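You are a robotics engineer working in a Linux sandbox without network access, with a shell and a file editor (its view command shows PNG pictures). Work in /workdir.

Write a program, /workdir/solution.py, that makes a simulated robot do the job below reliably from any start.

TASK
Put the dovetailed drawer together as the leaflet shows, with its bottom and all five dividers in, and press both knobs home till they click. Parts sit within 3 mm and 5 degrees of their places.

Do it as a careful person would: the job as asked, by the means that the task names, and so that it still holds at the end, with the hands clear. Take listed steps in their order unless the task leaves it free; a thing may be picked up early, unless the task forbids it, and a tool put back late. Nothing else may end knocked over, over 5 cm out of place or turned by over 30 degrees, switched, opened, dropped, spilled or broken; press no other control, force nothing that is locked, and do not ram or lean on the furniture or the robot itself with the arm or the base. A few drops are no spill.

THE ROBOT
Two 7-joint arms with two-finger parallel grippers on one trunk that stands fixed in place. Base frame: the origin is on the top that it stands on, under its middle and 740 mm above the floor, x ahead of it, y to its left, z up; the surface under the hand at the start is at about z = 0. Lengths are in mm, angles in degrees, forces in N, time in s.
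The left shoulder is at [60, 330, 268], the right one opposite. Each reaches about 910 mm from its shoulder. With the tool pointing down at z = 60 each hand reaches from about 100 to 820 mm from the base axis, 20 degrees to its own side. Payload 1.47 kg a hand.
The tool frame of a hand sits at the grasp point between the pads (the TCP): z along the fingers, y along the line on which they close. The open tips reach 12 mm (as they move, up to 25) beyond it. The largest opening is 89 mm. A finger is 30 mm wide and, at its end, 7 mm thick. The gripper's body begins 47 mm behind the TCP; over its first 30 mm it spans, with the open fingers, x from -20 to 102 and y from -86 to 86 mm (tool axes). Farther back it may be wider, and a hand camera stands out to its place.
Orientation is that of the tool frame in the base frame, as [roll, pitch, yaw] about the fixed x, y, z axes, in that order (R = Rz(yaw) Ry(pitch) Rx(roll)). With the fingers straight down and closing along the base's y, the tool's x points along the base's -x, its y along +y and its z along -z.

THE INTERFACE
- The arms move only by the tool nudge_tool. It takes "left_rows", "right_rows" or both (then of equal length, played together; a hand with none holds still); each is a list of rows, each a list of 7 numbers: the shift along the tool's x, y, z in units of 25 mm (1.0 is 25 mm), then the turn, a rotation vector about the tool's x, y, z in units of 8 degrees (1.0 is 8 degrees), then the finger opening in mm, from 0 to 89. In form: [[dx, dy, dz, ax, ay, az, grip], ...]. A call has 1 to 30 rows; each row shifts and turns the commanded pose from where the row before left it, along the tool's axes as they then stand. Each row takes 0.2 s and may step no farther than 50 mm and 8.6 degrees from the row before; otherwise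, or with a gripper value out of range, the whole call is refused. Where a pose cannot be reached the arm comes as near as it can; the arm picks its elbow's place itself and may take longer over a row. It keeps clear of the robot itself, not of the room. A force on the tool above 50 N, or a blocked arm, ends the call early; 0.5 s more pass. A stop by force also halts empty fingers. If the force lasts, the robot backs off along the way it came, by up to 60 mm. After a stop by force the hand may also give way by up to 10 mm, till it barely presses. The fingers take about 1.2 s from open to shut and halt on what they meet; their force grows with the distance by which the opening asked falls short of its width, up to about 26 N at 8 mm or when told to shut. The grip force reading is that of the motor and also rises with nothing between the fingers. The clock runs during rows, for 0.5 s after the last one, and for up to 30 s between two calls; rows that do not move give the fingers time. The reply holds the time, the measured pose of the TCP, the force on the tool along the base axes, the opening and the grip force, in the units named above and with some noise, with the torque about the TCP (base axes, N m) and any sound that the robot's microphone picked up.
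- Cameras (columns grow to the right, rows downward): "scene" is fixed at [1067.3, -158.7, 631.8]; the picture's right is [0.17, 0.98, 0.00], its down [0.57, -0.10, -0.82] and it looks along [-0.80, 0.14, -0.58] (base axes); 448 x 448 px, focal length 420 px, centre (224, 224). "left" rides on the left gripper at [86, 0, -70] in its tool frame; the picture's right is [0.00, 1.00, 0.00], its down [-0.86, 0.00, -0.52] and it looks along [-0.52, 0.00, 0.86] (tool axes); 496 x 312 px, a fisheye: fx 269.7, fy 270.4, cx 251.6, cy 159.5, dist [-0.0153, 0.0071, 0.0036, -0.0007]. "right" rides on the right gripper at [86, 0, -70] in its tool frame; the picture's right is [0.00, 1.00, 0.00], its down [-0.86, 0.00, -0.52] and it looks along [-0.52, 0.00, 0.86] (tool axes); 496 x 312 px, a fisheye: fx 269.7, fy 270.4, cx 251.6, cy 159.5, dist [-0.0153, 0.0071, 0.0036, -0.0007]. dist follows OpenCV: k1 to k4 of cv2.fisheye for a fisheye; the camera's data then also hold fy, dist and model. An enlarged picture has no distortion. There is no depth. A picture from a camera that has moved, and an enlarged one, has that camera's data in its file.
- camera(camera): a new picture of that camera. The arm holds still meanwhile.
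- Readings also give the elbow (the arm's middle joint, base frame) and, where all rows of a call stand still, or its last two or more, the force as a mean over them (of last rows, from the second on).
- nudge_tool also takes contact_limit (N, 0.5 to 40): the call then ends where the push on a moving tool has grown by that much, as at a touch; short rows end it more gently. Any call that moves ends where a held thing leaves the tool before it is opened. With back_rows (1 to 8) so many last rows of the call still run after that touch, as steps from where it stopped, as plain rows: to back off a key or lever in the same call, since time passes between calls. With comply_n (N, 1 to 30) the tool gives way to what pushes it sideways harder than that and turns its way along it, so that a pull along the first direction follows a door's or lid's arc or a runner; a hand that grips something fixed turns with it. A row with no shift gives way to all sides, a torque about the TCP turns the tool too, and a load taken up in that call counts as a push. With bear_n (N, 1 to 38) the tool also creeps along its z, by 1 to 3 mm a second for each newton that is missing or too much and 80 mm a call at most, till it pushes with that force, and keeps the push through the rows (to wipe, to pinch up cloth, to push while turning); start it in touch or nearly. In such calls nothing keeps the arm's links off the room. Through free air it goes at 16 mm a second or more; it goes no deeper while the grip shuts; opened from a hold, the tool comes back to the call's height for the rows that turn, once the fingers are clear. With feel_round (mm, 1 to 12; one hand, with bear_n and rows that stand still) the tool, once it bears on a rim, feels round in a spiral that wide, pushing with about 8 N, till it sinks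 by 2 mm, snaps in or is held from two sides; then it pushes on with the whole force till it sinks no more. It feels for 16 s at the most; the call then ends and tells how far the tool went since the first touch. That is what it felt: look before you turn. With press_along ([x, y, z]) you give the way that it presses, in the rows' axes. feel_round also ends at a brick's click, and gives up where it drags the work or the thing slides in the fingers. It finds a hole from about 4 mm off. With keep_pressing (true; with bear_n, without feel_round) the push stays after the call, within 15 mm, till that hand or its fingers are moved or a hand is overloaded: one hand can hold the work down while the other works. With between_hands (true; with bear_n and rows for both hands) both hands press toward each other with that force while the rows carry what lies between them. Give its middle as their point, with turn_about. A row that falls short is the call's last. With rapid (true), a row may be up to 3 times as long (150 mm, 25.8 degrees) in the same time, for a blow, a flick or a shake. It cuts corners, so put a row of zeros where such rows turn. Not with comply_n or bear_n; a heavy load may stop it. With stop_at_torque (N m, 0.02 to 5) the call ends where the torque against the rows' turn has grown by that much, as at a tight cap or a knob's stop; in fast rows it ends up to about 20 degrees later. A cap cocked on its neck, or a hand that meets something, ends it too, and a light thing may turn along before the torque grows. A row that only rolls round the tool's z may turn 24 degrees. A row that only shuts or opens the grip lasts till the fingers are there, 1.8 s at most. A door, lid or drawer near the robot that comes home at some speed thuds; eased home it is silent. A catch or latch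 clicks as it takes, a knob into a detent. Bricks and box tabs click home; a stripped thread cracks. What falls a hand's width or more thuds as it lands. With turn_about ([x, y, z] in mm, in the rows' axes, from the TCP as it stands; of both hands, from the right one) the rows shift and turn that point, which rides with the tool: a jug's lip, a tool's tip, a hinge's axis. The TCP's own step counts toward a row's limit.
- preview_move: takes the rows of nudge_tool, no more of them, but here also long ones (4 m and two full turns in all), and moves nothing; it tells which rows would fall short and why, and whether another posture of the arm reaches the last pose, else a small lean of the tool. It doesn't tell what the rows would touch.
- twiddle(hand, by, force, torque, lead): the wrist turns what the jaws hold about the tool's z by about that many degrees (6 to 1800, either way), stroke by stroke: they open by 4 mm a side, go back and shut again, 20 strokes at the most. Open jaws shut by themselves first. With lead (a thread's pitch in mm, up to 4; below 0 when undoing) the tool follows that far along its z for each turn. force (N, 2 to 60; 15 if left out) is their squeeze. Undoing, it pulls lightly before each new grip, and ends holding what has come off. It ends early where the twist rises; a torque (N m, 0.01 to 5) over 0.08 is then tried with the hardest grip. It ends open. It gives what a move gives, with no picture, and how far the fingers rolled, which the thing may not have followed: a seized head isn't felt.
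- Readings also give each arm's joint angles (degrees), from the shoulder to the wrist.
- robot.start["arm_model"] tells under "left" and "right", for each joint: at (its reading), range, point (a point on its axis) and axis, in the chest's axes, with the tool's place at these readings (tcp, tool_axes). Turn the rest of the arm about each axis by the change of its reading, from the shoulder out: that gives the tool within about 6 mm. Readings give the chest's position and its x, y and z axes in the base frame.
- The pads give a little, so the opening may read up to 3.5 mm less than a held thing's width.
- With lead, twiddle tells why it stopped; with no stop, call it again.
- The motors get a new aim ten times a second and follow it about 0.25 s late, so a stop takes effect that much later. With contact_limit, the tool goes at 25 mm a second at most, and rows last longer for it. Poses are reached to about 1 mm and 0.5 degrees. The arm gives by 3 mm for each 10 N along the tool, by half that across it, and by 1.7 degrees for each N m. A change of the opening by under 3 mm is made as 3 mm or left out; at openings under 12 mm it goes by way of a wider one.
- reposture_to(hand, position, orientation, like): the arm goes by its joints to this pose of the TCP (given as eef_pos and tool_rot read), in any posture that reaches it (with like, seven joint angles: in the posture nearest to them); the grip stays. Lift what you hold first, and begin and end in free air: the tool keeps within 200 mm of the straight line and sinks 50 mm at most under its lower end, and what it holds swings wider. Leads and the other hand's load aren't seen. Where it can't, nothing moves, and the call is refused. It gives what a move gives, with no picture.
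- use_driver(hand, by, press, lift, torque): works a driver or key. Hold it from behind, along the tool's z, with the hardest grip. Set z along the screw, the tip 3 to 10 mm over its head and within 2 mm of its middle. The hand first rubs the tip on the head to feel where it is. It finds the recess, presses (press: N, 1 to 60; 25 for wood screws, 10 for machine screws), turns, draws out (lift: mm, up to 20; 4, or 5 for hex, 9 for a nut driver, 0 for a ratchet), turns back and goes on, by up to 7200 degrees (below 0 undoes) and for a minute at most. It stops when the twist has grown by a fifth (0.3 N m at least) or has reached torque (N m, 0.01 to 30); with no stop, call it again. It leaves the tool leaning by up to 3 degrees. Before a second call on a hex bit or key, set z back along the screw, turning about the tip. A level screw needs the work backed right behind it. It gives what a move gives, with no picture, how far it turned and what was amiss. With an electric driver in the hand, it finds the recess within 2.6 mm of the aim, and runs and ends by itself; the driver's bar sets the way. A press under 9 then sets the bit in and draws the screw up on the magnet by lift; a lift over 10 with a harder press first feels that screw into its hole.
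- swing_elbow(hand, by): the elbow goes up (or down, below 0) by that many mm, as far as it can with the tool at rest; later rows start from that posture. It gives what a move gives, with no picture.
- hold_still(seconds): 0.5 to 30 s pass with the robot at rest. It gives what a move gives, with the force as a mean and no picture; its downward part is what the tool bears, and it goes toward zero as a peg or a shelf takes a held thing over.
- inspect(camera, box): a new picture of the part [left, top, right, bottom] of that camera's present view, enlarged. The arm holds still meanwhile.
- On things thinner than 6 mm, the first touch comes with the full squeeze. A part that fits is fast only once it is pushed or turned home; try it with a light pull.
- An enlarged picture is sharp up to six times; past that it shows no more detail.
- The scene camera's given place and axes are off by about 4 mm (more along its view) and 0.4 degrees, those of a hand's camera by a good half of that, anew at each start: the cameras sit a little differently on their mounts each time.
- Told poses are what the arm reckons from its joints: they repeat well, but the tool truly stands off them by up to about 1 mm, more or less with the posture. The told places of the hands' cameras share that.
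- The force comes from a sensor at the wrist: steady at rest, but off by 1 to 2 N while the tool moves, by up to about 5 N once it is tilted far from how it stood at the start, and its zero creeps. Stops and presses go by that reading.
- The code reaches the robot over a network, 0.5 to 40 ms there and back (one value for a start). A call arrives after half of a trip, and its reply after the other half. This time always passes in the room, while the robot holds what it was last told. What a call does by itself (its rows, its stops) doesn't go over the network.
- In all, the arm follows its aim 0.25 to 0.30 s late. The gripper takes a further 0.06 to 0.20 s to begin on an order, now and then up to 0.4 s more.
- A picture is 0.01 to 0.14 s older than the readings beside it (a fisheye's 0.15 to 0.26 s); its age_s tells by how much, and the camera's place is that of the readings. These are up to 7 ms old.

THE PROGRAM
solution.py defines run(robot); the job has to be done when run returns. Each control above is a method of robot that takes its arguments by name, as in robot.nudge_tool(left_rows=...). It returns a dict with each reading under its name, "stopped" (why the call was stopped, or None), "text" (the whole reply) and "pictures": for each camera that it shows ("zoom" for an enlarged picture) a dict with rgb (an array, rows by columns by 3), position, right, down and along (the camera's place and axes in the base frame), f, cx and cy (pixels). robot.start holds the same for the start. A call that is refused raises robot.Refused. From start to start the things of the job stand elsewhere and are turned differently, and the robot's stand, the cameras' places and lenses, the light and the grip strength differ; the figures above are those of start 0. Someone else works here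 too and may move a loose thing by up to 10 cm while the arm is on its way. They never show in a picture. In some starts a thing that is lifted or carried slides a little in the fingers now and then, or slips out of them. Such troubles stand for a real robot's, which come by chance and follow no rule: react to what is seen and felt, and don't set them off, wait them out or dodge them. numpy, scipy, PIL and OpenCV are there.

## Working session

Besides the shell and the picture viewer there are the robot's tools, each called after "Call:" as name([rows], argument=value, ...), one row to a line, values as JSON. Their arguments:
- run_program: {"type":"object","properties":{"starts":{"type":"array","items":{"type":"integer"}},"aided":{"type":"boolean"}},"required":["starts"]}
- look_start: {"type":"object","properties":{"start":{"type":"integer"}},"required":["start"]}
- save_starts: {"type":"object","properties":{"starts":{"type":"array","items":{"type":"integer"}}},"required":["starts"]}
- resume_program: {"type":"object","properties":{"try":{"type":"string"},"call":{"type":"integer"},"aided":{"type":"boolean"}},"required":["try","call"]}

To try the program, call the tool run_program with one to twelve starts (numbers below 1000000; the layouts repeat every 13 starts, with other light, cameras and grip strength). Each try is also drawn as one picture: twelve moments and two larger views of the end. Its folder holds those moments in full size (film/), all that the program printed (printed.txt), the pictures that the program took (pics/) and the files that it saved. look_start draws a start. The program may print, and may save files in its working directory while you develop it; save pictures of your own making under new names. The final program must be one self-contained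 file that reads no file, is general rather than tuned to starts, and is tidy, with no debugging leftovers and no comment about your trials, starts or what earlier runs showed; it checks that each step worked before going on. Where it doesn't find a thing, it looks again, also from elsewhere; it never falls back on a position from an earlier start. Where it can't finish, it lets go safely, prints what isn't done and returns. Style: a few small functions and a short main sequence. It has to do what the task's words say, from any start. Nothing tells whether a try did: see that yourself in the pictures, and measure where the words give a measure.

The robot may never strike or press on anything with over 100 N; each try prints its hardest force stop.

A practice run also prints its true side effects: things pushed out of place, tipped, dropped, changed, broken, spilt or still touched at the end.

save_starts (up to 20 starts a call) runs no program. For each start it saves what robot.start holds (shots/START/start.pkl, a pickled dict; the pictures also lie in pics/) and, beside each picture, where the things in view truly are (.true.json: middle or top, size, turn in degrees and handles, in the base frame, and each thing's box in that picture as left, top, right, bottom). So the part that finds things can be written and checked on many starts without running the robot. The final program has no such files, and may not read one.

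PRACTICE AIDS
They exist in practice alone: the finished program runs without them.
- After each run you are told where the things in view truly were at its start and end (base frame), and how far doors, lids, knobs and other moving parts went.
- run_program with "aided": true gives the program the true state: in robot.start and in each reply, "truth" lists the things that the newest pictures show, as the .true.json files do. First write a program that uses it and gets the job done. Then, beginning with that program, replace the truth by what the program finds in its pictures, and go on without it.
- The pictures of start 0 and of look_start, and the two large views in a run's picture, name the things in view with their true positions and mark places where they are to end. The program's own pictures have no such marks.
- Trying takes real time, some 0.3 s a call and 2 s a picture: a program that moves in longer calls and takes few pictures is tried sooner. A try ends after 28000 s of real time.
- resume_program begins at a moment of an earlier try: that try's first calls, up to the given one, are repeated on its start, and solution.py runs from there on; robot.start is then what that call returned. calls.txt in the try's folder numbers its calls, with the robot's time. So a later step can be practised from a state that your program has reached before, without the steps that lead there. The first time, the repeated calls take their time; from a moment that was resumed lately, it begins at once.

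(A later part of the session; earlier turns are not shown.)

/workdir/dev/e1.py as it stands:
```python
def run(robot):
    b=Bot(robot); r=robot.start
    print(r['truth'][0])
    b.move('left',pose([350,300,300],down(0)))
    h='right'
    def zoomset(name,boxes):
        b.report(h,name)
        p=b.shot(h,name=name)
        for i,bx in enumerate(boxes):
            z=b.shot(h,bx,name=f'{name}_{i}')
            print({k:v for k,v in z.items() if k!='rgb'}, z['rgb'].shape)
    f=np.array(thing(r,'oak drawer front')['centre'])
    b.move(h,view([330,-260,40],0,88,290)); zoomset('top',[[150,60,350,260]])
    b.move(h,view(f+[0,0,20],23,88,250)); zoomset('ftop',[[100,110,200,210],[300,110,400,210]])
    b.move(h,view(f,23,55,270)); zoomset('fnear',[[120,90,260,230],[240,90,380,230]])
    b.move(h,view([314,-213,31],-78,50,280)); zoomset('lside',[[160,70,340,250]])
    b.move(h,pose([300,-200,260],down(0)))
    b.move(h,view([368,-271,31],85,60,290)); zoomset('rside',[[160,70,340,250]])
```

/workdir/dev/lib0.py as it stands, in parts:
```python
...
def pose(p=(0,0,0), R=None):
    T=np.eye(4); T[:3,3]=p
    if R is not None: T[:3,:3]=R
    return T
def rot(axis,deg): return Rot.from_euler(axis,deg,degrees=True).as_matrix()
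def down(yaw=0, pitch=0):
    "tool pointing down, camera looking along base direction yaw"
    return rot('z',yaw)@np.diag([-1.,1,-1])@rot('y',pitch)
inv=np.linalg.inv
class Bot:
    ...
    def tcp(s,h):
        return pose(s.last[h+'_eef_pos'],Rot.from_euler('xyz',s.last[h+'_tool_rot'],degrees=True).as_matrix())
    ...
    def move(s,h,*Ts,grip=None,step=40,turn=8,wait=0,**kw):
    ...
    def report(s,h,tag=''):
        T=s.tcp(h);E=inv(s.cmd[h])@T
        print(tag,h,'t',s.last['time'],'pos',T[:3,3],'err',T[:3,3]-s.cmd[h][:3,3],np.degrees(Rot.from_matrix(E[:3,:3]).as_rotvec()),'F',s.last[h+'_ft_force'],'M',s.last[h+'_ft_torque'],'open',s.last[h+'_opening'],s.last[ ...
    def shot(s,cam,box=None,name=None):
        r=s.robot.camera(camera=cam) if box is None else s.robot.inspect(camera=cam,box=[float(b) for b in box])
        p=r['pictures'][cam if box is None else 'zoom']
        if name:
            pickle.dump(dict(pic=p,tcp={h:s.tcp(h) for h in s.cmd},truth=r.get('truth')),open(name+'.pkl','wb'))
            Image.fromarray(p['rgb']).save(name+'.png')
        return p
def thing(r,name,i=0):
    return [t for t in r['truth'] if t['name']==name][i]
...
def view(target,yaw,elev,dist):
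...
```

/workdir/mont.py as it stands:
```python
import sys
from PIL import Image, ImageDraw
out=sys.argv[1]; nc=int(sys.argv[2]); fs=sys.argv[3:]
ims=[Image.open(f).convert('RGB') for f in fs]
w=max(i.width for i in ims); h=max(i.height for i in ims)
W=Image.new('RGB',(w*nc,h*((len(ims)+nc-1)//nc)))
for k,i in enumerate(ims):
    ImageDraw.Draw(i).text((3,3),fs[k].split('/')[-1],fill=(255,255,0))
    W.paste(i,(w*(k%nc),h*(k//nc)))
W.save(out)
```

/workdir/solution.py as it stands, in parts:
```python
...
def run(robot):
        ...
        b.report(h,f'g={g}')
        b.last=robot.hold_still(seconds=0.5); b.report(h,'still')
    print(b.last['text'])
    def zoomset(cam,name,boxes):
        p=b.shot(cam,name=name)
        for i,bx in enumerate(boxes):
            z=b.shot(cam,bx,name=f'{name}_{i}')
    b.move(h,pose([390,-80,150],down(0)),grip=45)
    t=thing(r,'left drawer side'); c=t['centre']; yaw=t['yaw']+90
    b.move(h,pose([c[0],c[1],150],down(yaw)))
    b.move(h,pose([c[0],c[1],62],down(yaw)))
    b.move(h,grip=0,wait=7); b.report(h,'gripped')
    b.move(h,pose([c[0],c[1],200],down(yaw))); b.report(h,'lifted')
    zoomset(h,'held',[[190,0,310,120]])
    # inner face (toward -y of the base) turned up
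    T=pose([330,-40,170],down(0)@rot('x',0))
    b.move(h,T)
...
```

View /workdir/pics/m.png

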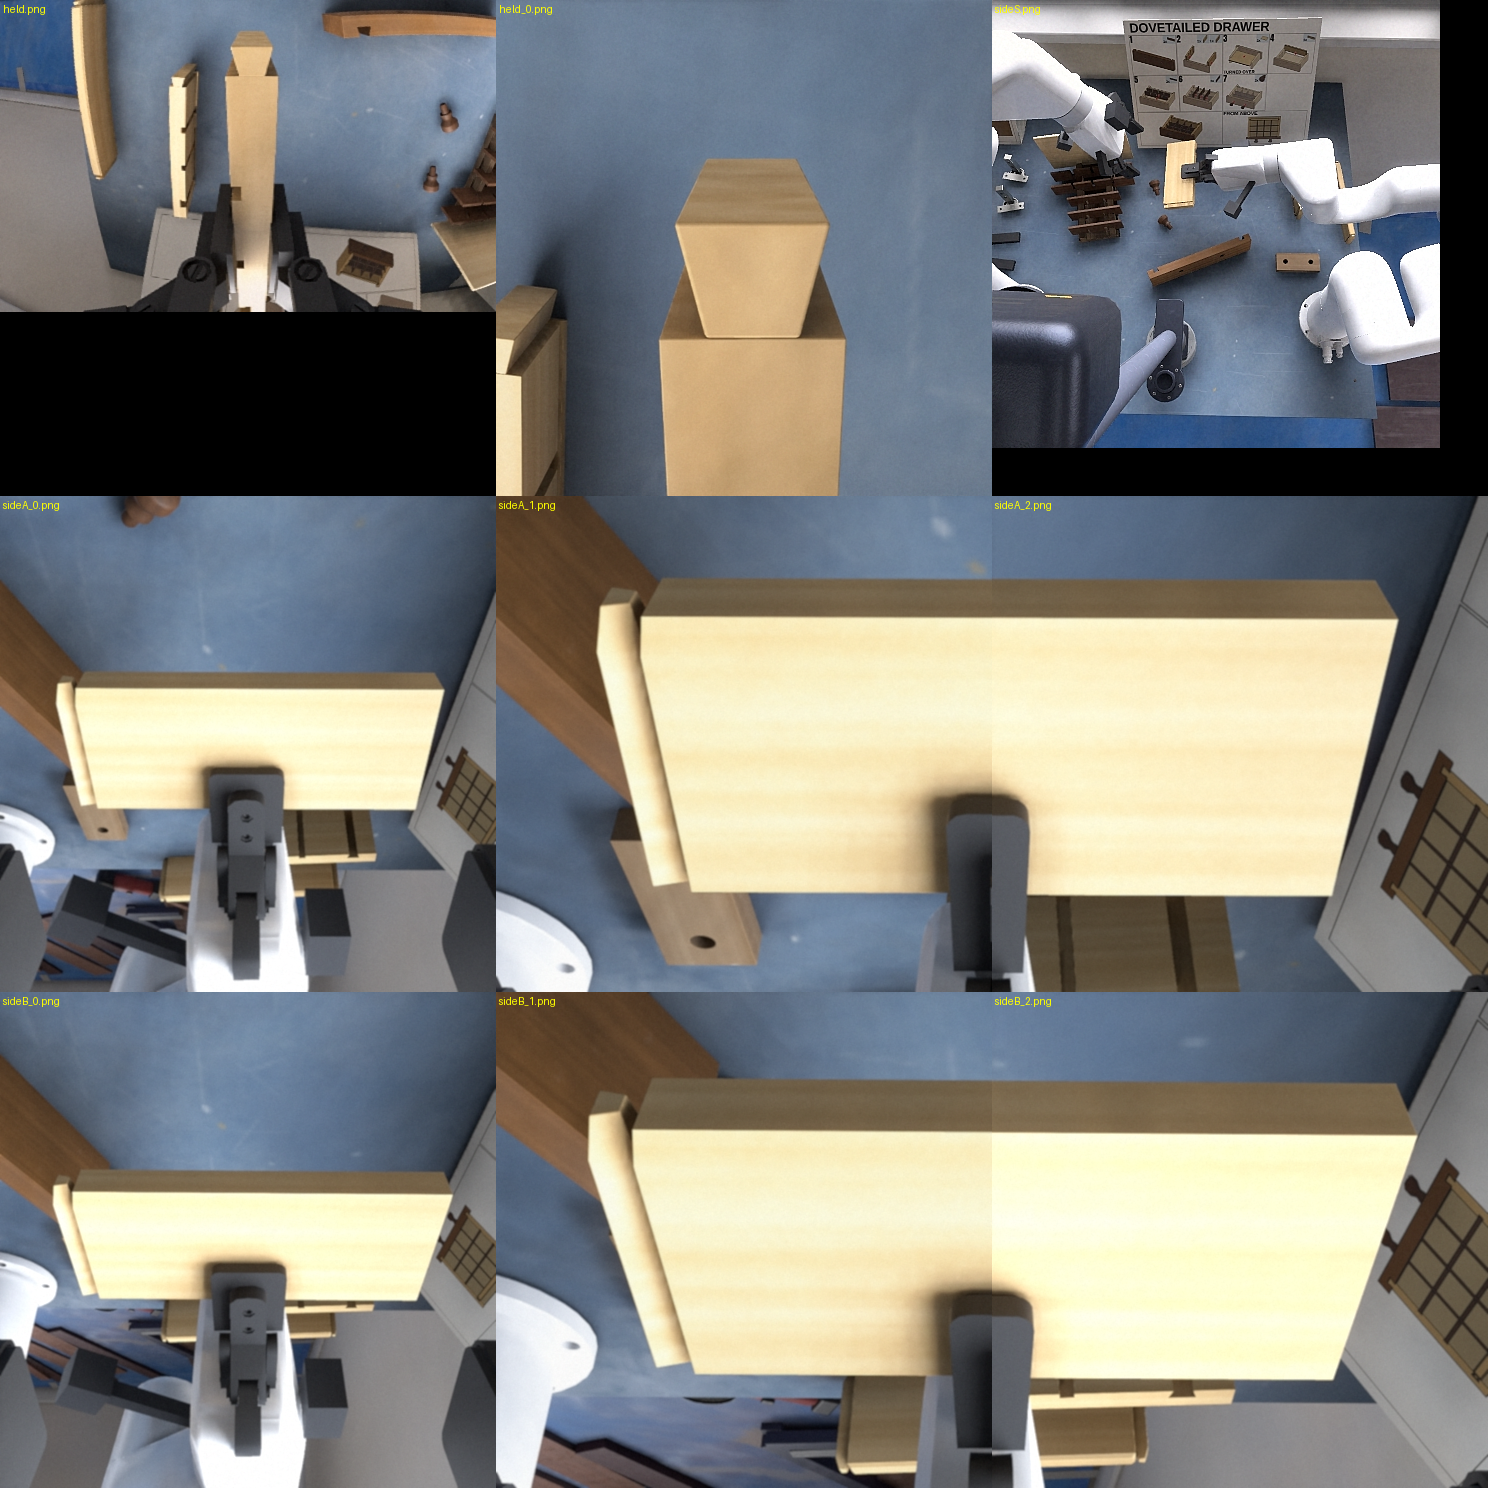

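```bash
cd /workdir; cat runs/004_start9/pics/000_scene.json; cat > dev/e3.py <<'EOF'
def rpy(R): return [float(x) for x in Rot.from_matrix(R).as_euler('xyz',degrees=True)]
def run(robot):
    b=Bot(robot); r=robot.start
    sc=r['pictures']['scene']
    def px(P):
        d=P-sc['position']; z=d@sc['along']
        return np.array([sc['cx']+sc['f']*(d@sc['right'])/z, sc['cy']+sc['f']*(d@sc['down'])/z])
    def repo(h,T):
        try:
            b.last=robot.reposture_to(hand=h,position=[float(x) for x in T[:3,3]],orientation=rpy(T[:3,:3]))
            b.cmd[h]=T; b.report(h,'repo'); return True
        except robot.Refused as e:
            print('refused',e); return False
    def show(h,name,L,zc,sgns=(1,-1),tilts=(0,)):
        P=np.array([300,-20 if h=='right' else 60,270.])
        ray=sc['position']-P; ray/=np.linalg.norm(ray)
        for sgn in sgns:
          for tilt in tilts:
            z=np.array([0,1. if h=='right' else -1,0]); z-=ray*(z@ray); z/=np.linalg.norm(z)
            y=ray.copy()
            z,y=z*np.cos(np.radians(tilt))+y*np.sin(np.radians(tilt)), y*np.cos(np.radians(tilt))-z*np.sin(np.radians(tilt))
            y=y*sgn
            R=np.array([np.cross(y,z),y,z]).T
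            T=pose(P-z*zc,R)
            if not repo(h,T): continue
            for i,x in enumerate(np.linspace(-L/2+25,L/2-25,max(1,int(np.ceil(L/60)))) if L>60 else [0]):
                c=px(P+R[:,0]*x)
                b.shot('scene',[c[0]-40,c[1]-40,c[0]+40,c[1]+40],name=f'{name}_{sgn}_{tilt}_{i}')
    def pick(h,t,yaw,z,g=40):
        c=t['centre']
        repo(h,pose([c[0],c[1],260],down(yaw)))
        b.move(h,pose([c[0],c[1],z+70],down(yaw)),grip=g,wait=4)
        b.move(h,pose([c[0],c[1],z],down(yaw)))
        b.move(h,grip=0,wait=7); b.report(h,'gripped')
        b.move(h,pose([c[0],c[1],260],down(yaw)))
    def put(h,t,yaw,z,g=40):
        c=t['centre']
        repo(h,pose([c[0],c[1],260],down(yaw)))
        b.move(h,pose([c[0],c[1],z+10],down(yaw)))
        b.move(h,pose([c[0],c[1],z],down(yaw)),step=2)
        b.move(h,grip=g,wait=5)
        b.move(h,pose([c[0],c[1],260],down(yaw)))
    b.move('left',pose([330,330,330],down(0)))
    h='right'
    t=thing(r,'left drawer side'); a=(h,t,t['yaw']+90,72); pick(*a); show(h,'side',152,41,tilts=(0,45)); put(*a)
    t=thing(r,'drawer back'); a=(h,t,t['yaw'],60); pick(*a); show(h,'back',193,35,tilts=(0,45)); put(*a)
    t=thing(r,'oak drawer front'); a=(h,t,t['yaw'],70); pick(*a); show(h,'front',232,39,tilts=(0,45)); put(*a)
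EOF
cat dev/lib0.py dev/e3.py > solution.py
```

```text
{"position": [-140.4, -88.4, 1010.6], "right": [0.023, -0.9997, 0.0], "down": [-0.9241, -0.0213, -0.3816], "along": [0.3815, 0.0088, -0.9243], "f": 466.1, "cx": 224.0, "cy": 224.0, "age_s": 0.118}
```

Call:
run_program(starts=[9], aided=true)

```text
start 9: the program ran to its end; ended at 78 s after 54 calls; force stops 0; side effects: none; picture: runs/005_start9/film.png
truly, at the start (base frame, mm): oak drawer front middle [179.0, -53.0, 31.0], turned -67.0 degrees; left drawer side middle [314.0, -213.0, 31.0], turned -78.0 degrees; right drawer side middle [368.0, -271.0, 31.0], turned -85.0 degrees; drawer back middle [330.0, -378.0, 25.0], turned 6.0 degrees; plywood drawer bottom middle [426.0, 214.0, 84.0], turned -80.0 degrees; long divider middle [358.0, 202.0, 32.0], turned -80.0 degrees; long divider middle [393.0, 208.0, 32.0], turned -80.0 degrees; short divider middle [252.0, 183.0, 32.0], turned -80.0 degrees; short divider middle [287.0, 189.0, 32.0], turned -80.0 degrees; short divider middle [322.0, 196.0, 32.0], turned -80.0 degrees; walnut knob middle [275.0, 30.0, 10.0], turned -97.0 degrees; walnut knob middle [365.0, 60.0, 10.0], turned -161.0 degrees; dovetailed drawer leaflet middle [581.0, -94.0, 133.0], turned -88.0 degrees; divider rack middle [340.0, 199.0, 13.0], turned -80.0 degrees; cup hinge middle [395.0, 397.0, 38.0], turned -99.0 degrees; knob block middle [185.0, -270.0, 8.0], turned -90.0 degrees
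truly, at the end (base frame, mm): oak drawer front middle [179.0, -54.0, 31.0], turned -67.0 degrees; left drawer side middle [314.0, -213.0, 31.0], turned -78.0 degrees; right drawer side middle [368.0, -271.0, 31.0], turned -85.0 degrees; drawer back middle [330.0, -378.0, 25.0], turned 6.0 degrees; plywood drawer bottom middle [426.0, 214.0, 84.0], turned -80.0 degrees; long divider middle [358.0, 202.0, 32.0], turned -80.0 degrees; long divider middle [393.0, 208.0, 32.0], turned -80.0 degrees; short divider middle [252.0, 183.0, 32.0], turned -80.0 degrees; short divider middle [287.0, 189.0, 32.0], turned -80.0 degrees; short divider middle [322.0, 196.0, 32.0], turned -80.0 degrees; walnut knob middle [275.0, 30.0, 10.0], turned -97.0 degrees; walnut knob middle [365.0, 60.0, 10.0], turned -161.0 degrees; cup hinge middle [315.0, 397.0, 38.0], turned -78.0 degrees; cup hinge middle [395.0, 397.0, 38.0], turned -99.0 degrees; knob block middle [185.0, -270.0, 8.0], turned -90.0 degrees; hinge cover middle [232.0, 397.0, 5.0], turned -84.0 degrees
q [72.3, -51.1, -34.9, 144.5, -26.9, 81.7, -139.2]
gripped right t 9.8 pos [ 314.3 -213.    72.3] err [0.3 0.  0.3] [0.1 0.2 0.1] F [0.1, 0.0, 0.0] M [0.0, -0.01, 0.01] open 13.9 27.6 q [74.8, -31.7, -57.4, 163.6, -40.9, 42.8, -137.7]
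repo right t 17.8 pos [301.5 -60.9 266.6] err [-0.16 -0.03 -0.61] [-0.06  0.   -0.06] F [0.0, 0.4, -0.5] M [-0.02, -0.01, -0.04] open 13.9 28.4 q [23.6, -17.8, -18.6, 164.9, 92.1, 86.7, 90.8]
refused it found no way there; nothing moved
refused it found no way there; nothing moved
refused it found no way there; nothing moved
repo right t 20.6 pos [ 313.6 -213.3  260.3] err [-0.4 -0.3  0.3] [ 0.1 -0.1  0.1] F [0.0, 0.1, -0.9] M [-0.01, 0.0, 0.0] open 13.9 28.2 q [-44.8, -66.0, 44.8, 142.0, 40.2, 94.4, 149.1]
repo right t 29.2 pos [ 330.1 -377.1  260. ] err [0.1 0.9 0. ] [ 0.1 -0.  -0.1] F [0.3, 0.0, -0.1] M [0.0, 0.04, 0.0] open 40.5 0.0 q [-58.8, -52.8, 35.4, 144.8, 27.6, 83.1, 134.8]
gripped right t 35.7 pos [ 330.1 -378.    59.8] err [ 0.1  0.  -0.2] [ 0.   0.2 -0.1] F [0.1, 0.0, 0.0] M [0.0, 0.02, -0.01] open 12.1 28.2 q [-61.4, -30.6, 60.5, 165.0, 43.4, 40.1, 133.2]
repo right t 39.4 pos [302.1 -54.9 267. ] err [ 0.68 -0.01 -0.62] [0.09 0.07 0.24] F [-0.5, 0.2, -0.5] M [0.0, -0.01, -0.09] open 12.1 27.9 q [-7.0, -17.4, 13.0, 164.8, 96.7, 94.9, 91.8]
refused it found no way there; nothing moved
refused it found no way there; nothing moved
refused it found no way there; nothing moved
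repo right t 42.2 pos [ 330.8 -378.2  259.8] err [ 0.8 -0.2 -0.2] [-0.   0.2  0.1] F [0.1, 0.0, -0.8] M [-0.01, 0.02, 0.0] open 12.1 28.2 q [-63.8, -55.2, 38.1, 144.1, 30.4, 85.3, 131.6]
repo right t 53.3 pos [178.8 -52.8 260.1] err [-0.2  0.2  0.1] [ 0.   0.1 -0. ] F [0.2, -0.1, 0.3] M [0.03, 0.03, 0.0] open 40.0 0.1 q [58.4, -35.1, 6.8, 142.8, 4.2, 72.1, -50.3]
gripped right t 58.8 pos [179.1 -53.2  70. ] err [ 0.1 -0.2  0. ] [0.1 0.  0.1] F [0.3, 0.2, -0.2] M [0.04, 0.09, 0.01] open 18.0 27.9 q [57.6, -14.8, 10.1, 162.2, 5.0, 32.6, -49.8]
repo right t 66.0 pos [301.4 -58.2 267.4] err [-0.18  0.68  0.05] [ 0.19 -0.09  0.03] F [-0.1, -0.1, -1.9] M [0.01, 0.0, -0.03] open 18.0 27.6 q [23.5, -18.1, -17.7, 164.9, 92.9, 86.3, 91.2]
refused it found no way there; nothing moved
refused it found no way there; nothing moved
refused it found no way there; nothing moved
repo right t 71.7 pos [178.5 -53.  259.4] err [-0.5  0.  -0.6] [-0.   0.1  0.2] F [0.5, -0.1, -1.6] M [0.02, 0.07, 0.0] open 18.0 27.7 q [115.8, -46.0, -37.3, 141.4, -26.3, 79.2, -19.6]
```

```bash
cd /workdir/runs/005_start9; ls *.png; python3 ../../mont.py ../../pics/m.png 4 side_1_0_*.png back_1_0_*.png front_1_0_*.png
```

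```text
back_1_0_0.png
back_1_0_1.png
back_1_0_2.png
back_1_0_3.png
film.png
front_1_0_0.png
front_1_0_1.png
front_1_0_2.png
front_1_0_3.png
side_1_0_0.png
side_1_0_1.png
side_1_0_2.png
```

View /workdir/pics/m.png

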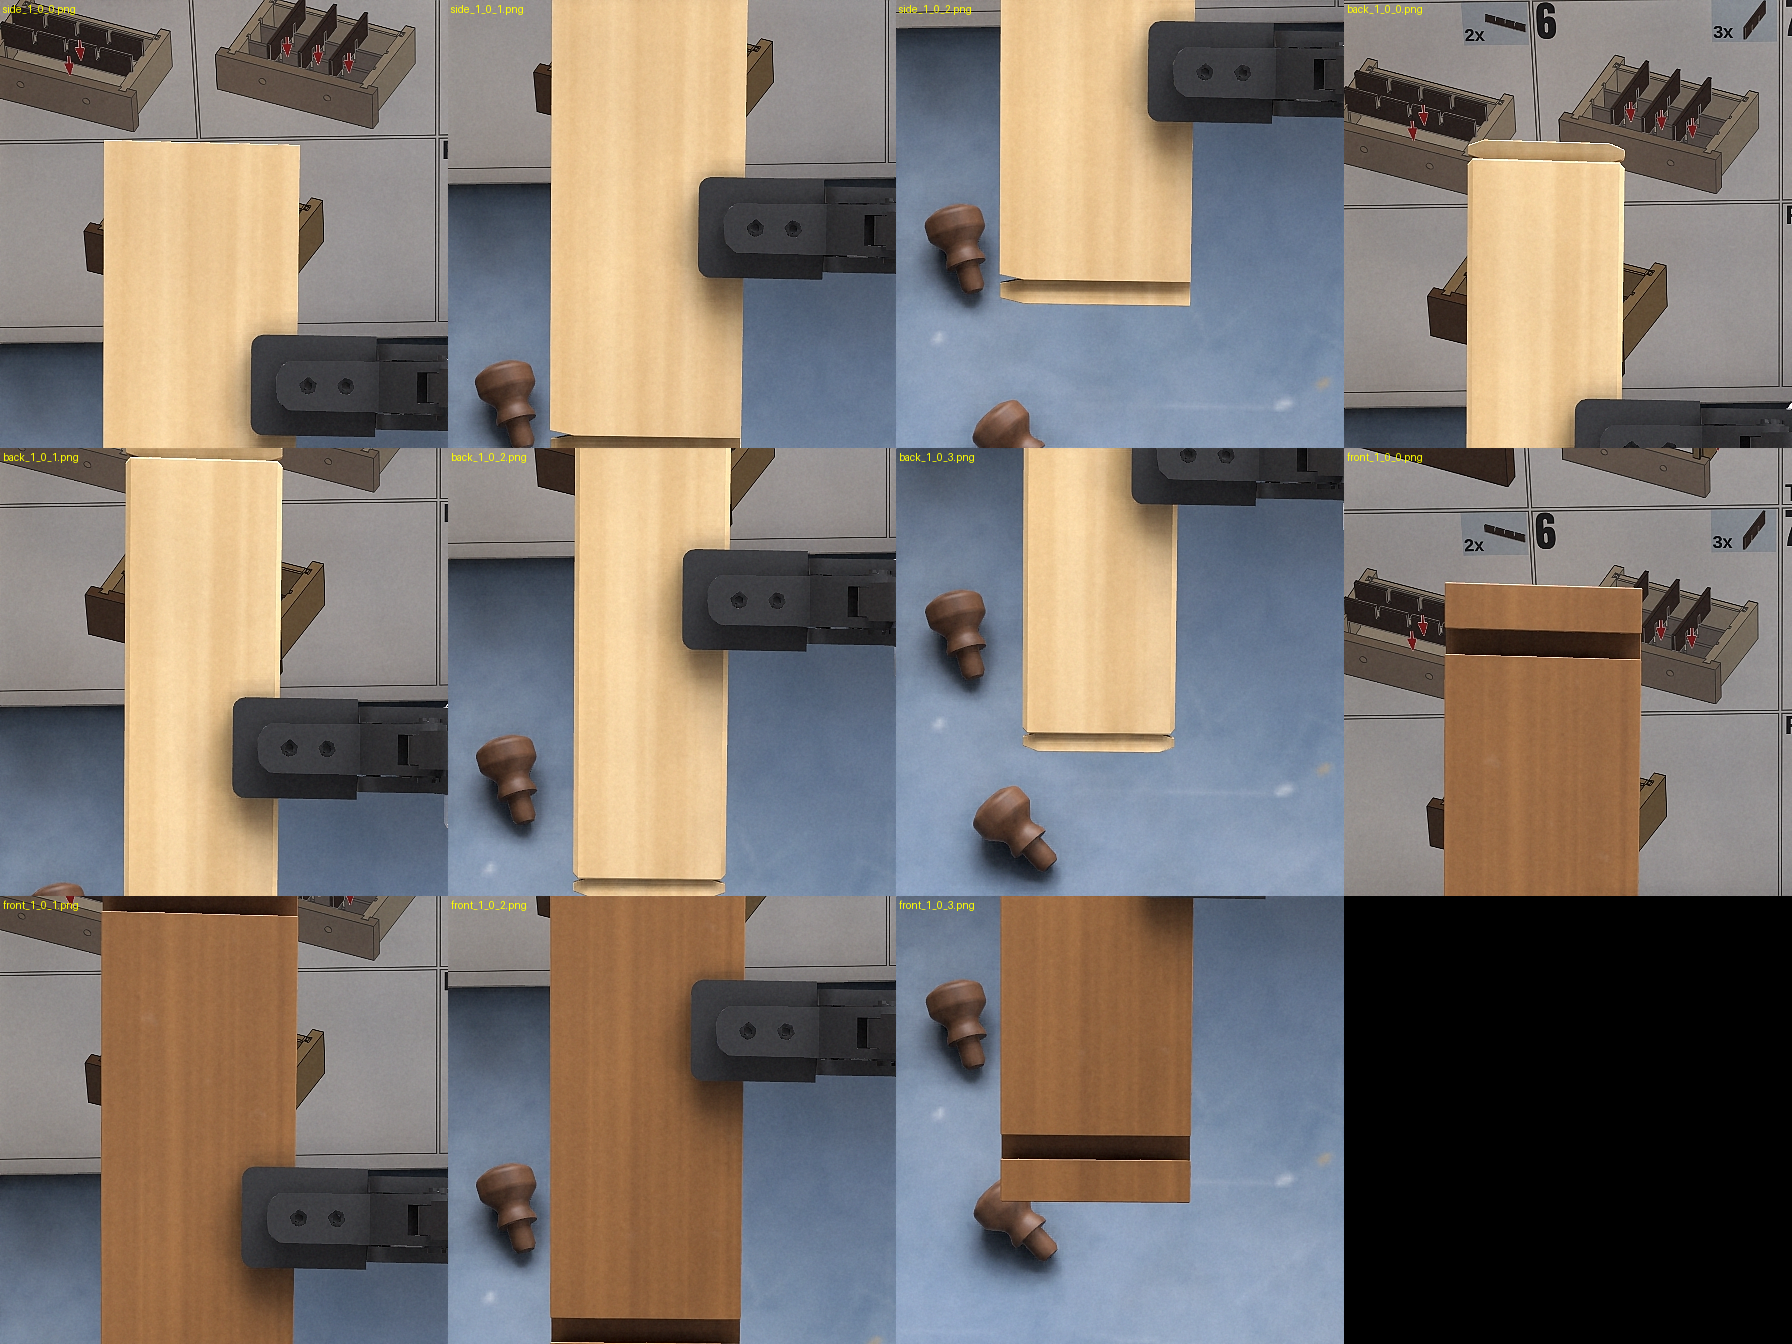

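```bash
cd /workdir; cat > dev/e4.py <<'EOF'
def run(robot):
    b=Bot(robot); r=robot.start
    def settle(h,T,n=2):
        b.move(h,T)
        for i in range(n):
            e=T[:3,3]-b.tcp(h)[:3,3]
            if np.linalg.norm(e)<0.25: break
            b.move(h,pose(b.cmd[h][:3,3]+e,T[:3,:3]))
            b.report(h,'settle')
    def pick(h,c,yaw,z,g=36):
        b.move(h,pose([c[0],c[1],170],down(yaw)),grip=g)
        b.move(h,pose([c[0],c[1],z],down(yaw)))
        b.move(h,grip=0,wait=6); b.report(h,'gripped')
        b.move(h,pose([c[0],c[1],170],down(yaw)))
    b.move('left',pose([330,330,330],down(0)))
    h='right'
    f=thing(r,'oak drawer front')
    D=pose([179,-53,0],rot('z',-67))@pose([0,9,0])
    # move the front to a clear place
    pick(h,f['centre'],-67,66)
    b.move(h,pose([150,-40,170],down(-90)))
    b.move(h,pose([150,-40,75],down(-90)))
    settle(h,pose([150,-40,66],down(-90)))
    b.move(h,grip=40,wait=4)
    b.move(h,pose([150,-40,170],down(-90)))
    D=pose([159,-40,0],rot('z',-90))
    for name,X in (('left drawer side',98),('right drawer side',-98)):
        t=thing(r,name); yaw=t['yaw']+90
        if name[0]=='l': X=-98
        else: X=98
        X=-X
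        pick(h,t['centre'],yaw,66)
        p=(D@[X,68,0,1])[:3]
        b.move(h,pose(p+[0,0,170],down(0)))
        settle(h,pose(p+[0,0,132],down(0)))
        b.shot(h,name=name[:4]+'a'); b.shot(h,[190,0,310,120],name=name[:4]+'b')
        for z in (126,122,118,110,100,85,70,66):
            ok=b.move(h,pose(p+[0,0,z],down(0)),step=3,contact_limit=6); b.report(h,f'z={z}'); 
            if 'sound' in b.last['text'] or 'hear' in b.last['text']: print(b.last['text'])
            if not ok: break
        b.shot(h,[190,0,310,120],name=name[:4]+'c')
        print(b.shot.__self__.robot.camera(camera='scene')['truth'][:3])
        b.move(h,grip=40,wait=4)
        b.move(h,pose(p+[0,0,170],down(0)))
        break
    b.move(h,view([230,-40,62],0,88,230)); b.shot(h,name='top'); b.shot(h,[50,20,250,300],name='top1')
EOF
cat dev/lib0.py dev/e4.py > solution.py
```

```text
(no output)
```

Call:
run_program(starts=[9], aided=true)

```text
start 9: the program ran to its end; ended at 44 s after 37 calls; force stops 0; side effects: none; picture: runs/006_start9/film.png
truly, at the start (base frame, mm): oak drawer front middle [179.0, -53.0, 31.0], turned -67.0 degrees; left drawer side middle [314.0, -213.0, 31.0], turned -78.0 degrees; right drawer side middle [368.0, -271.0, 31.0], turned -85.0 degrees; drawer back middle [330.0, -378.0, 25.0], turned 6.0 degrees; plywood drawer bottom middle [426.0, 214.0, 84.0], turned -80.0 degrees; long divider middle [358.0, 202.0, 32.0], turned -80.0 degrees; long divider middle [393.0, 208.0, 32.0], turned -80.0 degrees; short divider middle [252.0, 183.0, 32.0], turned -80.0 degrees; short divider middle [287.0, 189.0, 32.0], turned -80.0 degrees; short divider middle [322.0, 196.0, 32.0], turned -80.0 degrees; walnut knob middle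 [275.0, 30.0, 10.0], turned -97.0 degrees; walnut knob middle [365.0, 60.0, 10.0], turned -161.0 degrees; dovetailed drawer leaflet middle [581.0, -94.0, 133.0], turned -88.0 degrees; divider rack middle [340.0, 199.0, 13.0], turned -80.0 degrees; cup hinge middle [395.0, 397.0, 38.0], turned -99.0 degrees; knob block middle [185.0, -270.0, 8.0], turned -90.0 degrees
truly, at the end (base frame, mm): oak drawer front middle [150.0, -40.0, 31.0], turned -90.0 degrees; left drawer side middle [227.0, -138.0, 31.0], turned -90.0 degrees; right drawer side middle [368.0, -271.0, 31.0], turned -85.0 degrees; drawer back middle [330.0, -378.0, 25.0], turned 6.0 degrees; plywood drawer bottom middle [426.0, 214.0, 84.0], turned -80.0 degrees; long divider middle [358.0, 202.0, 32.0], turned -80.0 degrees; long divider middle [393.0, 208.0, 32.0], turned -80.0 degrees; short divider middle [252.0, 183.0, 32.0], turned -80.0 degrees; short divider middle [287.0, 189.0, 32.0], turned -80.0 degrees; short divider middle [322.0, 196.0, 32.0], turned -80.0 degrees; walnut knob middle [275.0, 30.0, 10.0], turned -97.0 degrees; walnut knob middle [365.0, 60.0, 10.0], turned -161.0 degrees; knob block middle [185.0, -270.0, 8.0], turned -90.0 degrees; divider rack middle [340.0, 199.0, 13.0], turned -80.0 degrees; cup hinge middle [315.0, 397.0, 38.0], turned -78.0 degrees; cup hinge middle [395.0, 397.0, 38.0], turned -99.0 degrees
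.5 -213.2   65.4] err [-0.5 -0.2 -0.6] [0.1 0.1 0.1] F [-0.2, 0.3, 0.0] M [-0.03, -0.02, 0.0] open 13.9 27.6 q [79.6, -33.7, -63.5, 163.5, -46.3, 43.5, -134.0]
settle right t 28.2 pos [ 227.6 -137.5  131.6] err [-0.1 -0.3 -0.2] [-0.  -0.1 -0.2] F [0.1, 0.0, -0.5] M [-0.01, 0.01, 0.0] open 13.9 27.5 q [79.7, -43.1, -32.9, 165.2, -26.8, 56.0, -110.2]
settle right t 29.0 pos [ 227.6 -137.5  131.7] err [ 0.5  0.2 -0.5] [-0.  -0.2 -0.2] F [0.0, 0.1, -0.6] M [-0.01, 0.0, 0.0] open 13.9 28.1 q [79.7, -43.2, -32.9, 165.2, -26.8, 56.0, -110.1]
z=126 right t 30.6 pos [ 227.1 -138.4  125.7] err [ 0.1 -0.4 -0.3] [-0.  -0.1 -0.2] F [0.2, 0.1, -0.6] M [-0.01, 0.03, 0.01] open 13.9 28.0 q [79.5, -42.5, -33.4, 165.9, -27.2, 54.7, -110.2]
z=122 right t 31.5 pos [ 227.  -138.3  121.8] err [-0.  -0.3 -0.2] [-0.1 -0.1 -0.2] F [-0.2, 0.3, -0.8] M [0.03, -0.01, -0.02] open 13.9 27.9 q [79.4, -41.9, -33.7, 166.2, -27.4, 53.7, -110.1]
z=118 right t 32.5 pos [ 226.8 -138.5  117.5] err [-0.2 -0.5 -0.5] [-0.  -0.1 -0.2] F [0.2, 0.4, -0.4] M [0.02, 0.06, -0.02] open 13.9 28.0 q [79.4, -41.1, -34.0, 166.6, -27.7, 52.6, -110.1]
z=110 right t 33.6 pos [ 227.  -138.1  108.8] err [-0.  -0.1 -1.2] [-0.  -0.1 -0.2] F [0.1, 0.2, -0.6] M [-0.03, 0.02, 0.0] open 13.9 27.6 q [79.4, -39.5, -34.8, 167.3, -28.3, 50.3, -110.1]
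z=100 right t 35.0 pos [ 226.8 -138.    99.3] err [-0.2  0.  -0.7] [-0.  -0.1 -0.2] F [-0.1, 0.5, -0.7] M [0.0, 0.01, -0.02] open 13.9 28.0 q [79.4, -37.5, -35.7, 168.1, -28.9, 47.6, -110.1]
z=85 right t 36.6 pos [ 227.1 -138.2   84.3] err [ 0.1 -0.2 -0.7] [-0.  -0.1 -0.2] F [0.2, 0.4, -0.7] M [0.0, 0.05, -0.01] open 13.9 27.5 q [80.6, -34.5, -38.2, 169.0, -30.7, 43.6, -109.4]
z=70 right t 38.1 pos [ 226.3 -138.    69.4] err [-0.7  0.  -0.6] [-0.  -0.1 -0.2] F [0.7, -0.1, -0.8] M [0.03, 0.06, 0.0] open 13.9 28.0 q [81.0, -30.8, -39.6, 169.9, -31.4, 39.0, -109.3]
z=66 right t 39.1 pos [ 226.7 -138.2   65.7] err [-0.3 -0.2 -0.3] [-0.  -0.1 -0.2] F [0.5, 0.5, -0.5] M [-0.06, 0.04, -0.01] open 13.9 27.7 q [81.1, -29.7, -40.0, 170.1, -31.5, 37.7, -109.4]
[{'name': 'oak drawer front', 'centre': [150.0, -40.0, 31.0], 'size': [232.0, 62.0, 18.0], 'yaw': -90.0, 'tilt': 90, 'foot_top_z': [0.0, 62.0]}, {'name': 'left drawer side', 'centre': [227.0, -138.0, 31.0], 'size': [14.0, 152.0, 62.0], 'yaw': -90.0, 'tilt': 0, 'foot_top_z': [0.0, 63.0]}, {'name': 'right drawer side', 'centre': [368.0, -271.0, 31.0], 'size': [14.0, 152.0, 62.0], 'yaw': -85.0, 'tilt': 0, 'foot_top_z': [0.0, 62.0]}]
```

```bash
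cd /workdir/runs/006_start9; ls *.png; python3 ../../mont.py ../../pics/m.png 3 lefta.png leftb.png leftc.png top.png top1.png; cat calls.txt | tail -12
```

```text
film.png
lefta.png
leftb.png
leftc.png
top.png
top1.png
26 33.6 s nudge_tool
27 35.0 s nudge_tool
28 36.6 s nudge_tool
29 38.1 s nudge_tool
30 39.1 s nudge_tool
31 39.1 s inspect
32 39.4 s camera
33 41.4 s nudge_tool
34 42.5 s nudge_tool
35 43.9 s nudge_tool
36 43.9 s camera
37 44.0 s inspect
```

View /workdir/pics/m.png

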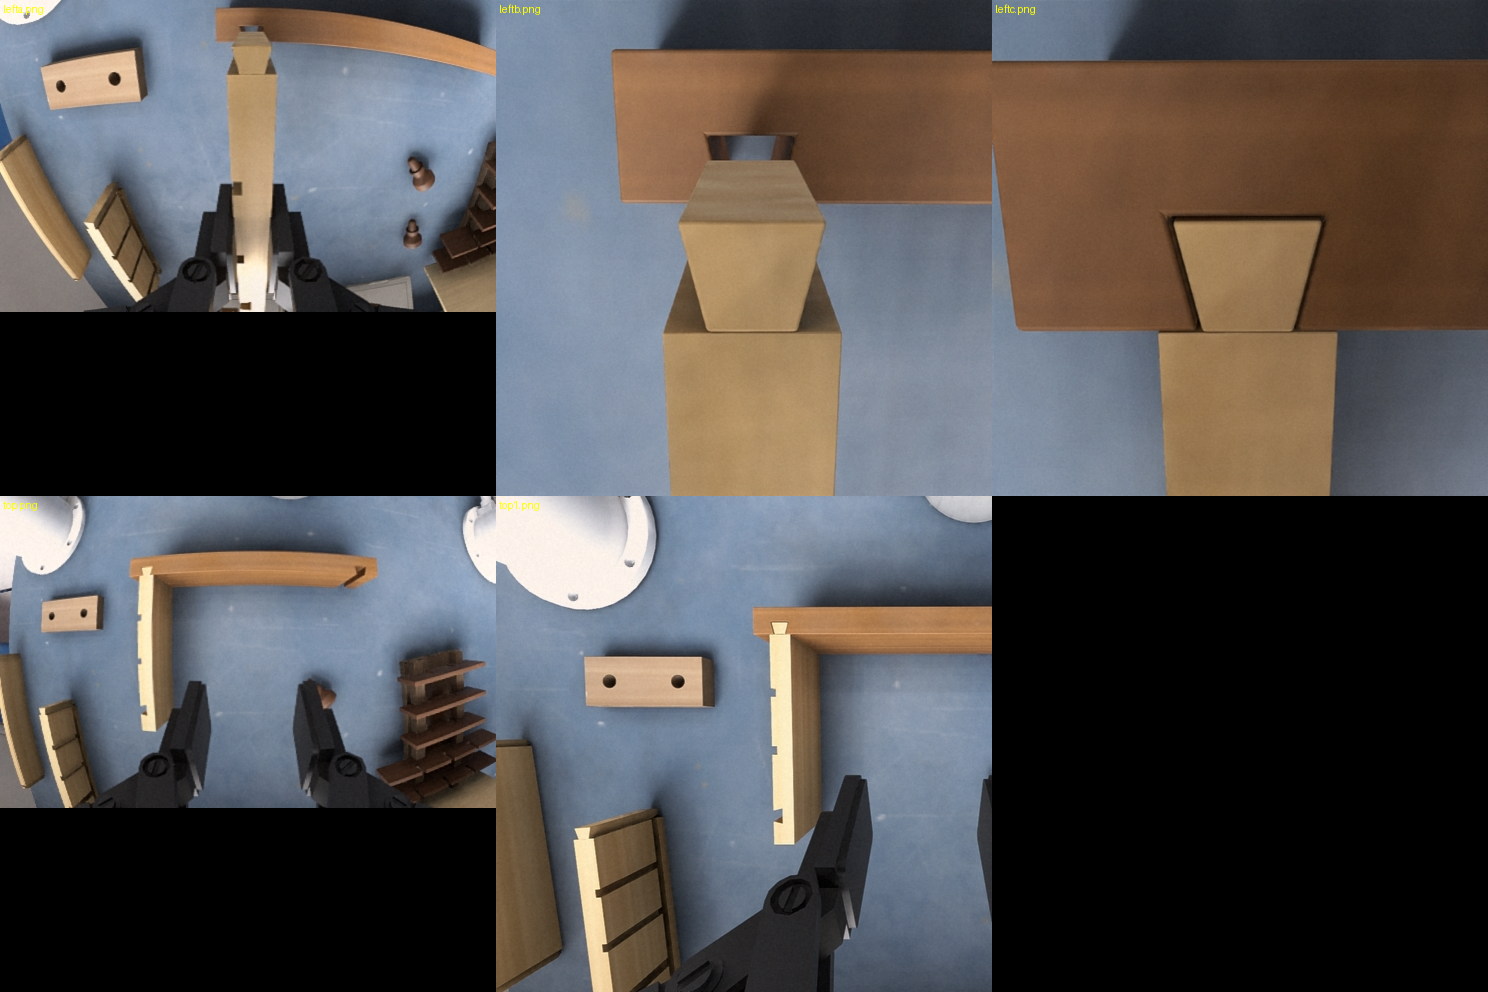

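```bash
cd /workdir; cat > dev/e5.py <<'EOF'
def run(robot):
    b=Bot(robot); r=robot.start
    def settle(h,T,n=1):
        b.move(h,T,wait=2)
    def pick(h,c,yaw,z,g=36):
        b.move(h,pose([c[0],c[1],170],down(yaw)),grip=g)
        b.move(h,pose([c[0],c[1],z],down(yaw)),wait=2)
        b.move(h,grip=0,wait=6); b.report(h,'gripped')
        b.move(h,pose([c[0],c[1],170],down(yaw)))
    def truth(tag):
        tt=robot.camera(camera='scene')['truth']
        print(tag,[(t['name'][:5],t['centre'],t['yaw'],t['tilt']) for t in tt[:3]])
    b.move('left',pose([330,330,330],down(0)))
    h='right'
    f=thing(r,'oak drawer front')
    k=thing(r,'walnut knob')
    pick(h,f['centre'],-67,60)
    b.move(h,pose([150,-100,170],down(-90)))
    b.move(h,pose([150,-100,75],down(-90)))
    settle(h,pose([150,-100,60],down(-90)))
    b.move(h,grip=40,wait=4)
    b.move(h,pose([150,-100,170],down(-90)))
    D=pose([159,-100,0],rot('z',-90))
    for name,X in (('left drawer side',-98),('right drawer side',98)):
        t=thing(r,name); yaw=t['yaw']+90
        pick(h,t['centre'],yaw,66)
        p=(D@[X,68,0,1])[:3]
        b.move(h,pose(p+[0,0,170],down(0)))
        settle(h,pose(p+[0,0,132],down(0)))
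        for z in (118,66):
            ok=b.move(h,pose(p+[0,0,z],down(0)),step=4,contact_limit=6); b.report(h,f'z={z}'); 
            if not ok: break
        b.move(h,pose(p+[0,0,63],down(0)),step=1,contact_limit=8); print(b.last['text'][-300:])
        truth(name)
        b.move(h,grip=40,wait=4)
        b.move(h,pose(p+[0,0,170],down(0)))
    b.move(h,view([230,-100,62],0,88,230)); b.shot(h,name='top'); b.shot(h,[100,10,400,310],name='top1')
    b.move(h,pose([150,-100,170],down(-90)))
    b.move(h,pose([150,-100,56],down(-90)),wait=2)
    b.move(h,grip=0,wait=6); b.report(h,'gripped')
    P=pose([141,-100,0]); T0=b.cmd[h].copy()
    for a in (5,15,30,45,60):
        b.move(h,P@pose([0,0,0],rot('y',-a))@inv(P)@T0,turn=3,wait=2); b.report(h,f'tilt {a}'); truth('')
    b.shot('scene',[150,150,350,350],name='tilt')
    b.move(h,pose([0,0,40])@b.cmd[h],step=5,wait=10); b.report(h,'lifted'); truth('')
    b.shot('scene',[150,150,350,350],name='lift')
    for a in (45,30,15,0):
        b.move(h,pose([0,0,30])@P@pose([0,0,0],rot('y',-a))@inv(P)@T0,turn=3,wait=10); b.report(h,f'tilt {a}'); truth('')
    b.shot('scene',[150,150,350,350],name='lift0')
EOF
cat dev/lib0.py dev/e5.py > solution.py
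```

```text
(no output)
```

Call:
run_program(starts=[9], aided=true)

```text
start 9: the program ran to its end; ended at 93 s after 63 calls; force stops 0; side effects: dr front is still touched; picture: runs/007_start9/film.png
truly, at the start (base frame, mm): oak drawer front middle [179.0, -53.0, 31.0], turned -67.0 degrees; left drawer side middle [314.0, -213.0, 31.0], turned -78.0 degrees; right drawer side middle [368.0, -271.0, 31.0], turned -85.0 degrees; drawer back middle [330.0, -378.0, 25.0], turned 6.0 degrees; plywood drawer bottom middle [426.0, 214.0, 84.0], turned -80.0 degrees; long divider middle [358.0, 202.0, 32.0], turned -80.0 degrees; long divider middle [393.0, 208.0, 32.0], turned -80.0 degrees; short divider middle [252.0, 183.0, 32.0], turned -80.0 degrees; short divider middle [287.0, 189.0, 32.0], turned -80.0 degrees; short divider middle [322.0, 196.0, 32.0], turned -80.0 degrees; walnut knob middle [275.0, 30.0, 10.0], turned -97.0 degrees; walnut knob middle [365.0, 60.0, 10.0], turned -161.0 degrees; dovetailed drawer leaflet middle [581.0, -94.0, 133.0], turned -88.0 degrees; divider rack middle [340.0, 199.0, 13.0], turned -80.0 degrees; cup hinge middle [395.0, 397.0, 38.0], turned -99.0 degrees; knob block middle [185.0, -270.0, 8.0], turned -90.0 degrees
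truly, at the end (base frame, mm): oak drawer front middle [164.0, -99.0, 58.0], turned -90.0 degrees; left drawer side middle [239.0, -1.0, 42.0], turned -90.0 degrees; right drawer side middle [240.0, -197.0, 42.0], turned -90.0 degrees; drawer back middle [330.0, -378.0, 25.0], turned 6.0 degrees; plywood drawer bottom middle [426.0, 214.0, 84.0], turned -80.0 degrees; long divider middle [358.0, 202.0, 32.0], turned -80.0 degrees; long divider middle [393.0, 208.0, 32.0], turned -80.0 degrees; short divider middle [252.0, 183.0, 32.0], turned -80.0 degrees; short divider middle [287.0, 189.0, 32.0], turned -80.0 degrees; short divider middle [322.0, 196.0, 32.0], turned -80.0 degrees; walnut knob middle [275.0, 30.0, 10.0], turned -97.0 degrees; walnut knob middle [365.0, 60.0, 10.0], turned -161.0 degrees; knob block middle [185.0, -270.0, 8.0], turned -90.0 degrees; cup hinge middle [315.0, 397.0, 38.0], turned -78.0 degrees; cup hinge middle [395.0, 397.0, 38.0], turned -99.0 degrees; hinge cover middle [232.0, 397.0, 5.0], turned -84.0 degrees
8.0 27.4 q [60.5, -26.3, 41.4, 174.7, -24.1, 32.4, 29.1]
 [('oak d', [133.0, -100.0, 31.0], -90.0, 120), ('left ', [201.0, -2.0, 68.0], -90.0, 28), ('right', [202.0, -197.0, 68.0], -90.0, 28)]
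tilt 45 right t 72.6 pos [ 107.7 -100.8   45.8] err [-0.07 -0.8  -0.16] [-0.3   0.14  0.  ] F [1.2, -0.5, 3.4] M [0.01, -0.16, 0.03] open 18.0 28.6 q [49.6, -13.1, 64.5, 166.9, -43.0, 46.6, 59.3]
 [('oak d', [125.0, -100.0, 28.0], -90.0, 135), ('left ', [182.0, -3.0, 81.0], -90.0, 44), ('right', [182.0, -198.0, 81.0], -90.0, 44)]
tilt 60 right t 73.6 pos [ 105.8 -100.6   44.1] err [ 8.8  -0.6   8.31] [12.    0.06  0.08] F [1.4, -1.9, 3.6] M [0.1, -0.15, 0.01] open 18.0 28.0 q [45.2, -7.4, 70.0, 164.7, -48.1, 52.1, 65.7]
 [('oak d', [124.0, -100.0, 28.0], -90.0, 138), ('left ', [178.0, -2.0, 83.0], -90.0, 46), ('right', [178.0, -198.0, 83.0], -90.0, 46)]
lifted right t 78.0 pos [ 113.4 -100.    82.4] err [16.4   0.    6.61] [12.6   0.06  0.08] F [0.3, -0.1, -3.2] M [0.03, 0.11, -0.01] open 18.0 27.8 q [61.5, -24.2, 55.8, 168.1, -31.4, 50.2, 46.8]
 [('oak d', [132.0, -99.0, 66.0], -90.0, 137), ('left ', [186.0, -2.0, 121.0], -90.0, 46), ('right', [186.0, -197.0, 121.0], -90.0, 46)]
tilt 45 right t 81.8 pos [ 124.6 -100.5   80.5] err [16.83 -0.5   4.54] [12.4   0.13 -0.16] F [0.3, -0.2, -3.0] M [0.03, 0.14, 0.0] open 18.0 27.4 q [68.6, -32.1, 35.2, 173.9, -22.3, 40.6, 26.5]
 [('oak d', [138.0, -100.0, 60.0], -90.0, 122), ('left ', [204.0, -2.0, 99.0], -90.0, 31), ('right', [205.0, -197.0, 99.0], -90.0, 31)]
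tilt 30 right t 85.6 pos [ 138.7 -100.4   84.9] err [17.91 -0.4   1.9 ] [12.3  -0.14 -0.17] F [0.2, 0.1, -3.1] M [-0.02, 0.12, -0.01] open 18.0 28.0 q [70.9, -35.2, 15.1, 175.1, -14.5, 38.2, 4.7]
 [('oak d', [146.0, -100.0, 61.0], -90.0, 107), ('left ', [221.0, -2.0, 81.0], -90.0, 16), ('right', [221.0, -198.0, 83.0], -90.0, 16)]
tilt 15 right t 89.2 pos [ 153.4 -100.2   85.2] err [18.2  -0.2  -1.22] [12.3  -0.05 -0.31] F [-0.3, 0.0, -2.9] M [0.0, 0.05, 0.0] open 18.0 27.5 q [71.9, -31.9, -3.1, 172.1, -6.6, 39.1, -16.0]
 [('oak d', [155.0, -100.0, 60.0], -90.0, 92), ('left ', [231.0, -1.0, 61.0], -90.0, 1), ('right', [232.0, -197.0, 61.0], -90.0, 1)]
tilt 0 right t 92.7 pos [168.3 -99.9  82.5] err [18.3  0.1 -3.5] [11.3   0.18 -0.22] F [-0.8, 0.3, 2.1] M [-0.01, -0.52, 0.03] open 18.0 28.1 q [74.4, -24.4, -18.0, 165.8, 3.4, 43.4, -34.5]
 [('oak d', [164.0, -99.0, 58.0], -90.0, 80), ('left ', [239.0, -1.0, 42.0], -90.0, 8), ('right', [240.0, -197.0, 42.0], -90.0, 9)]
```

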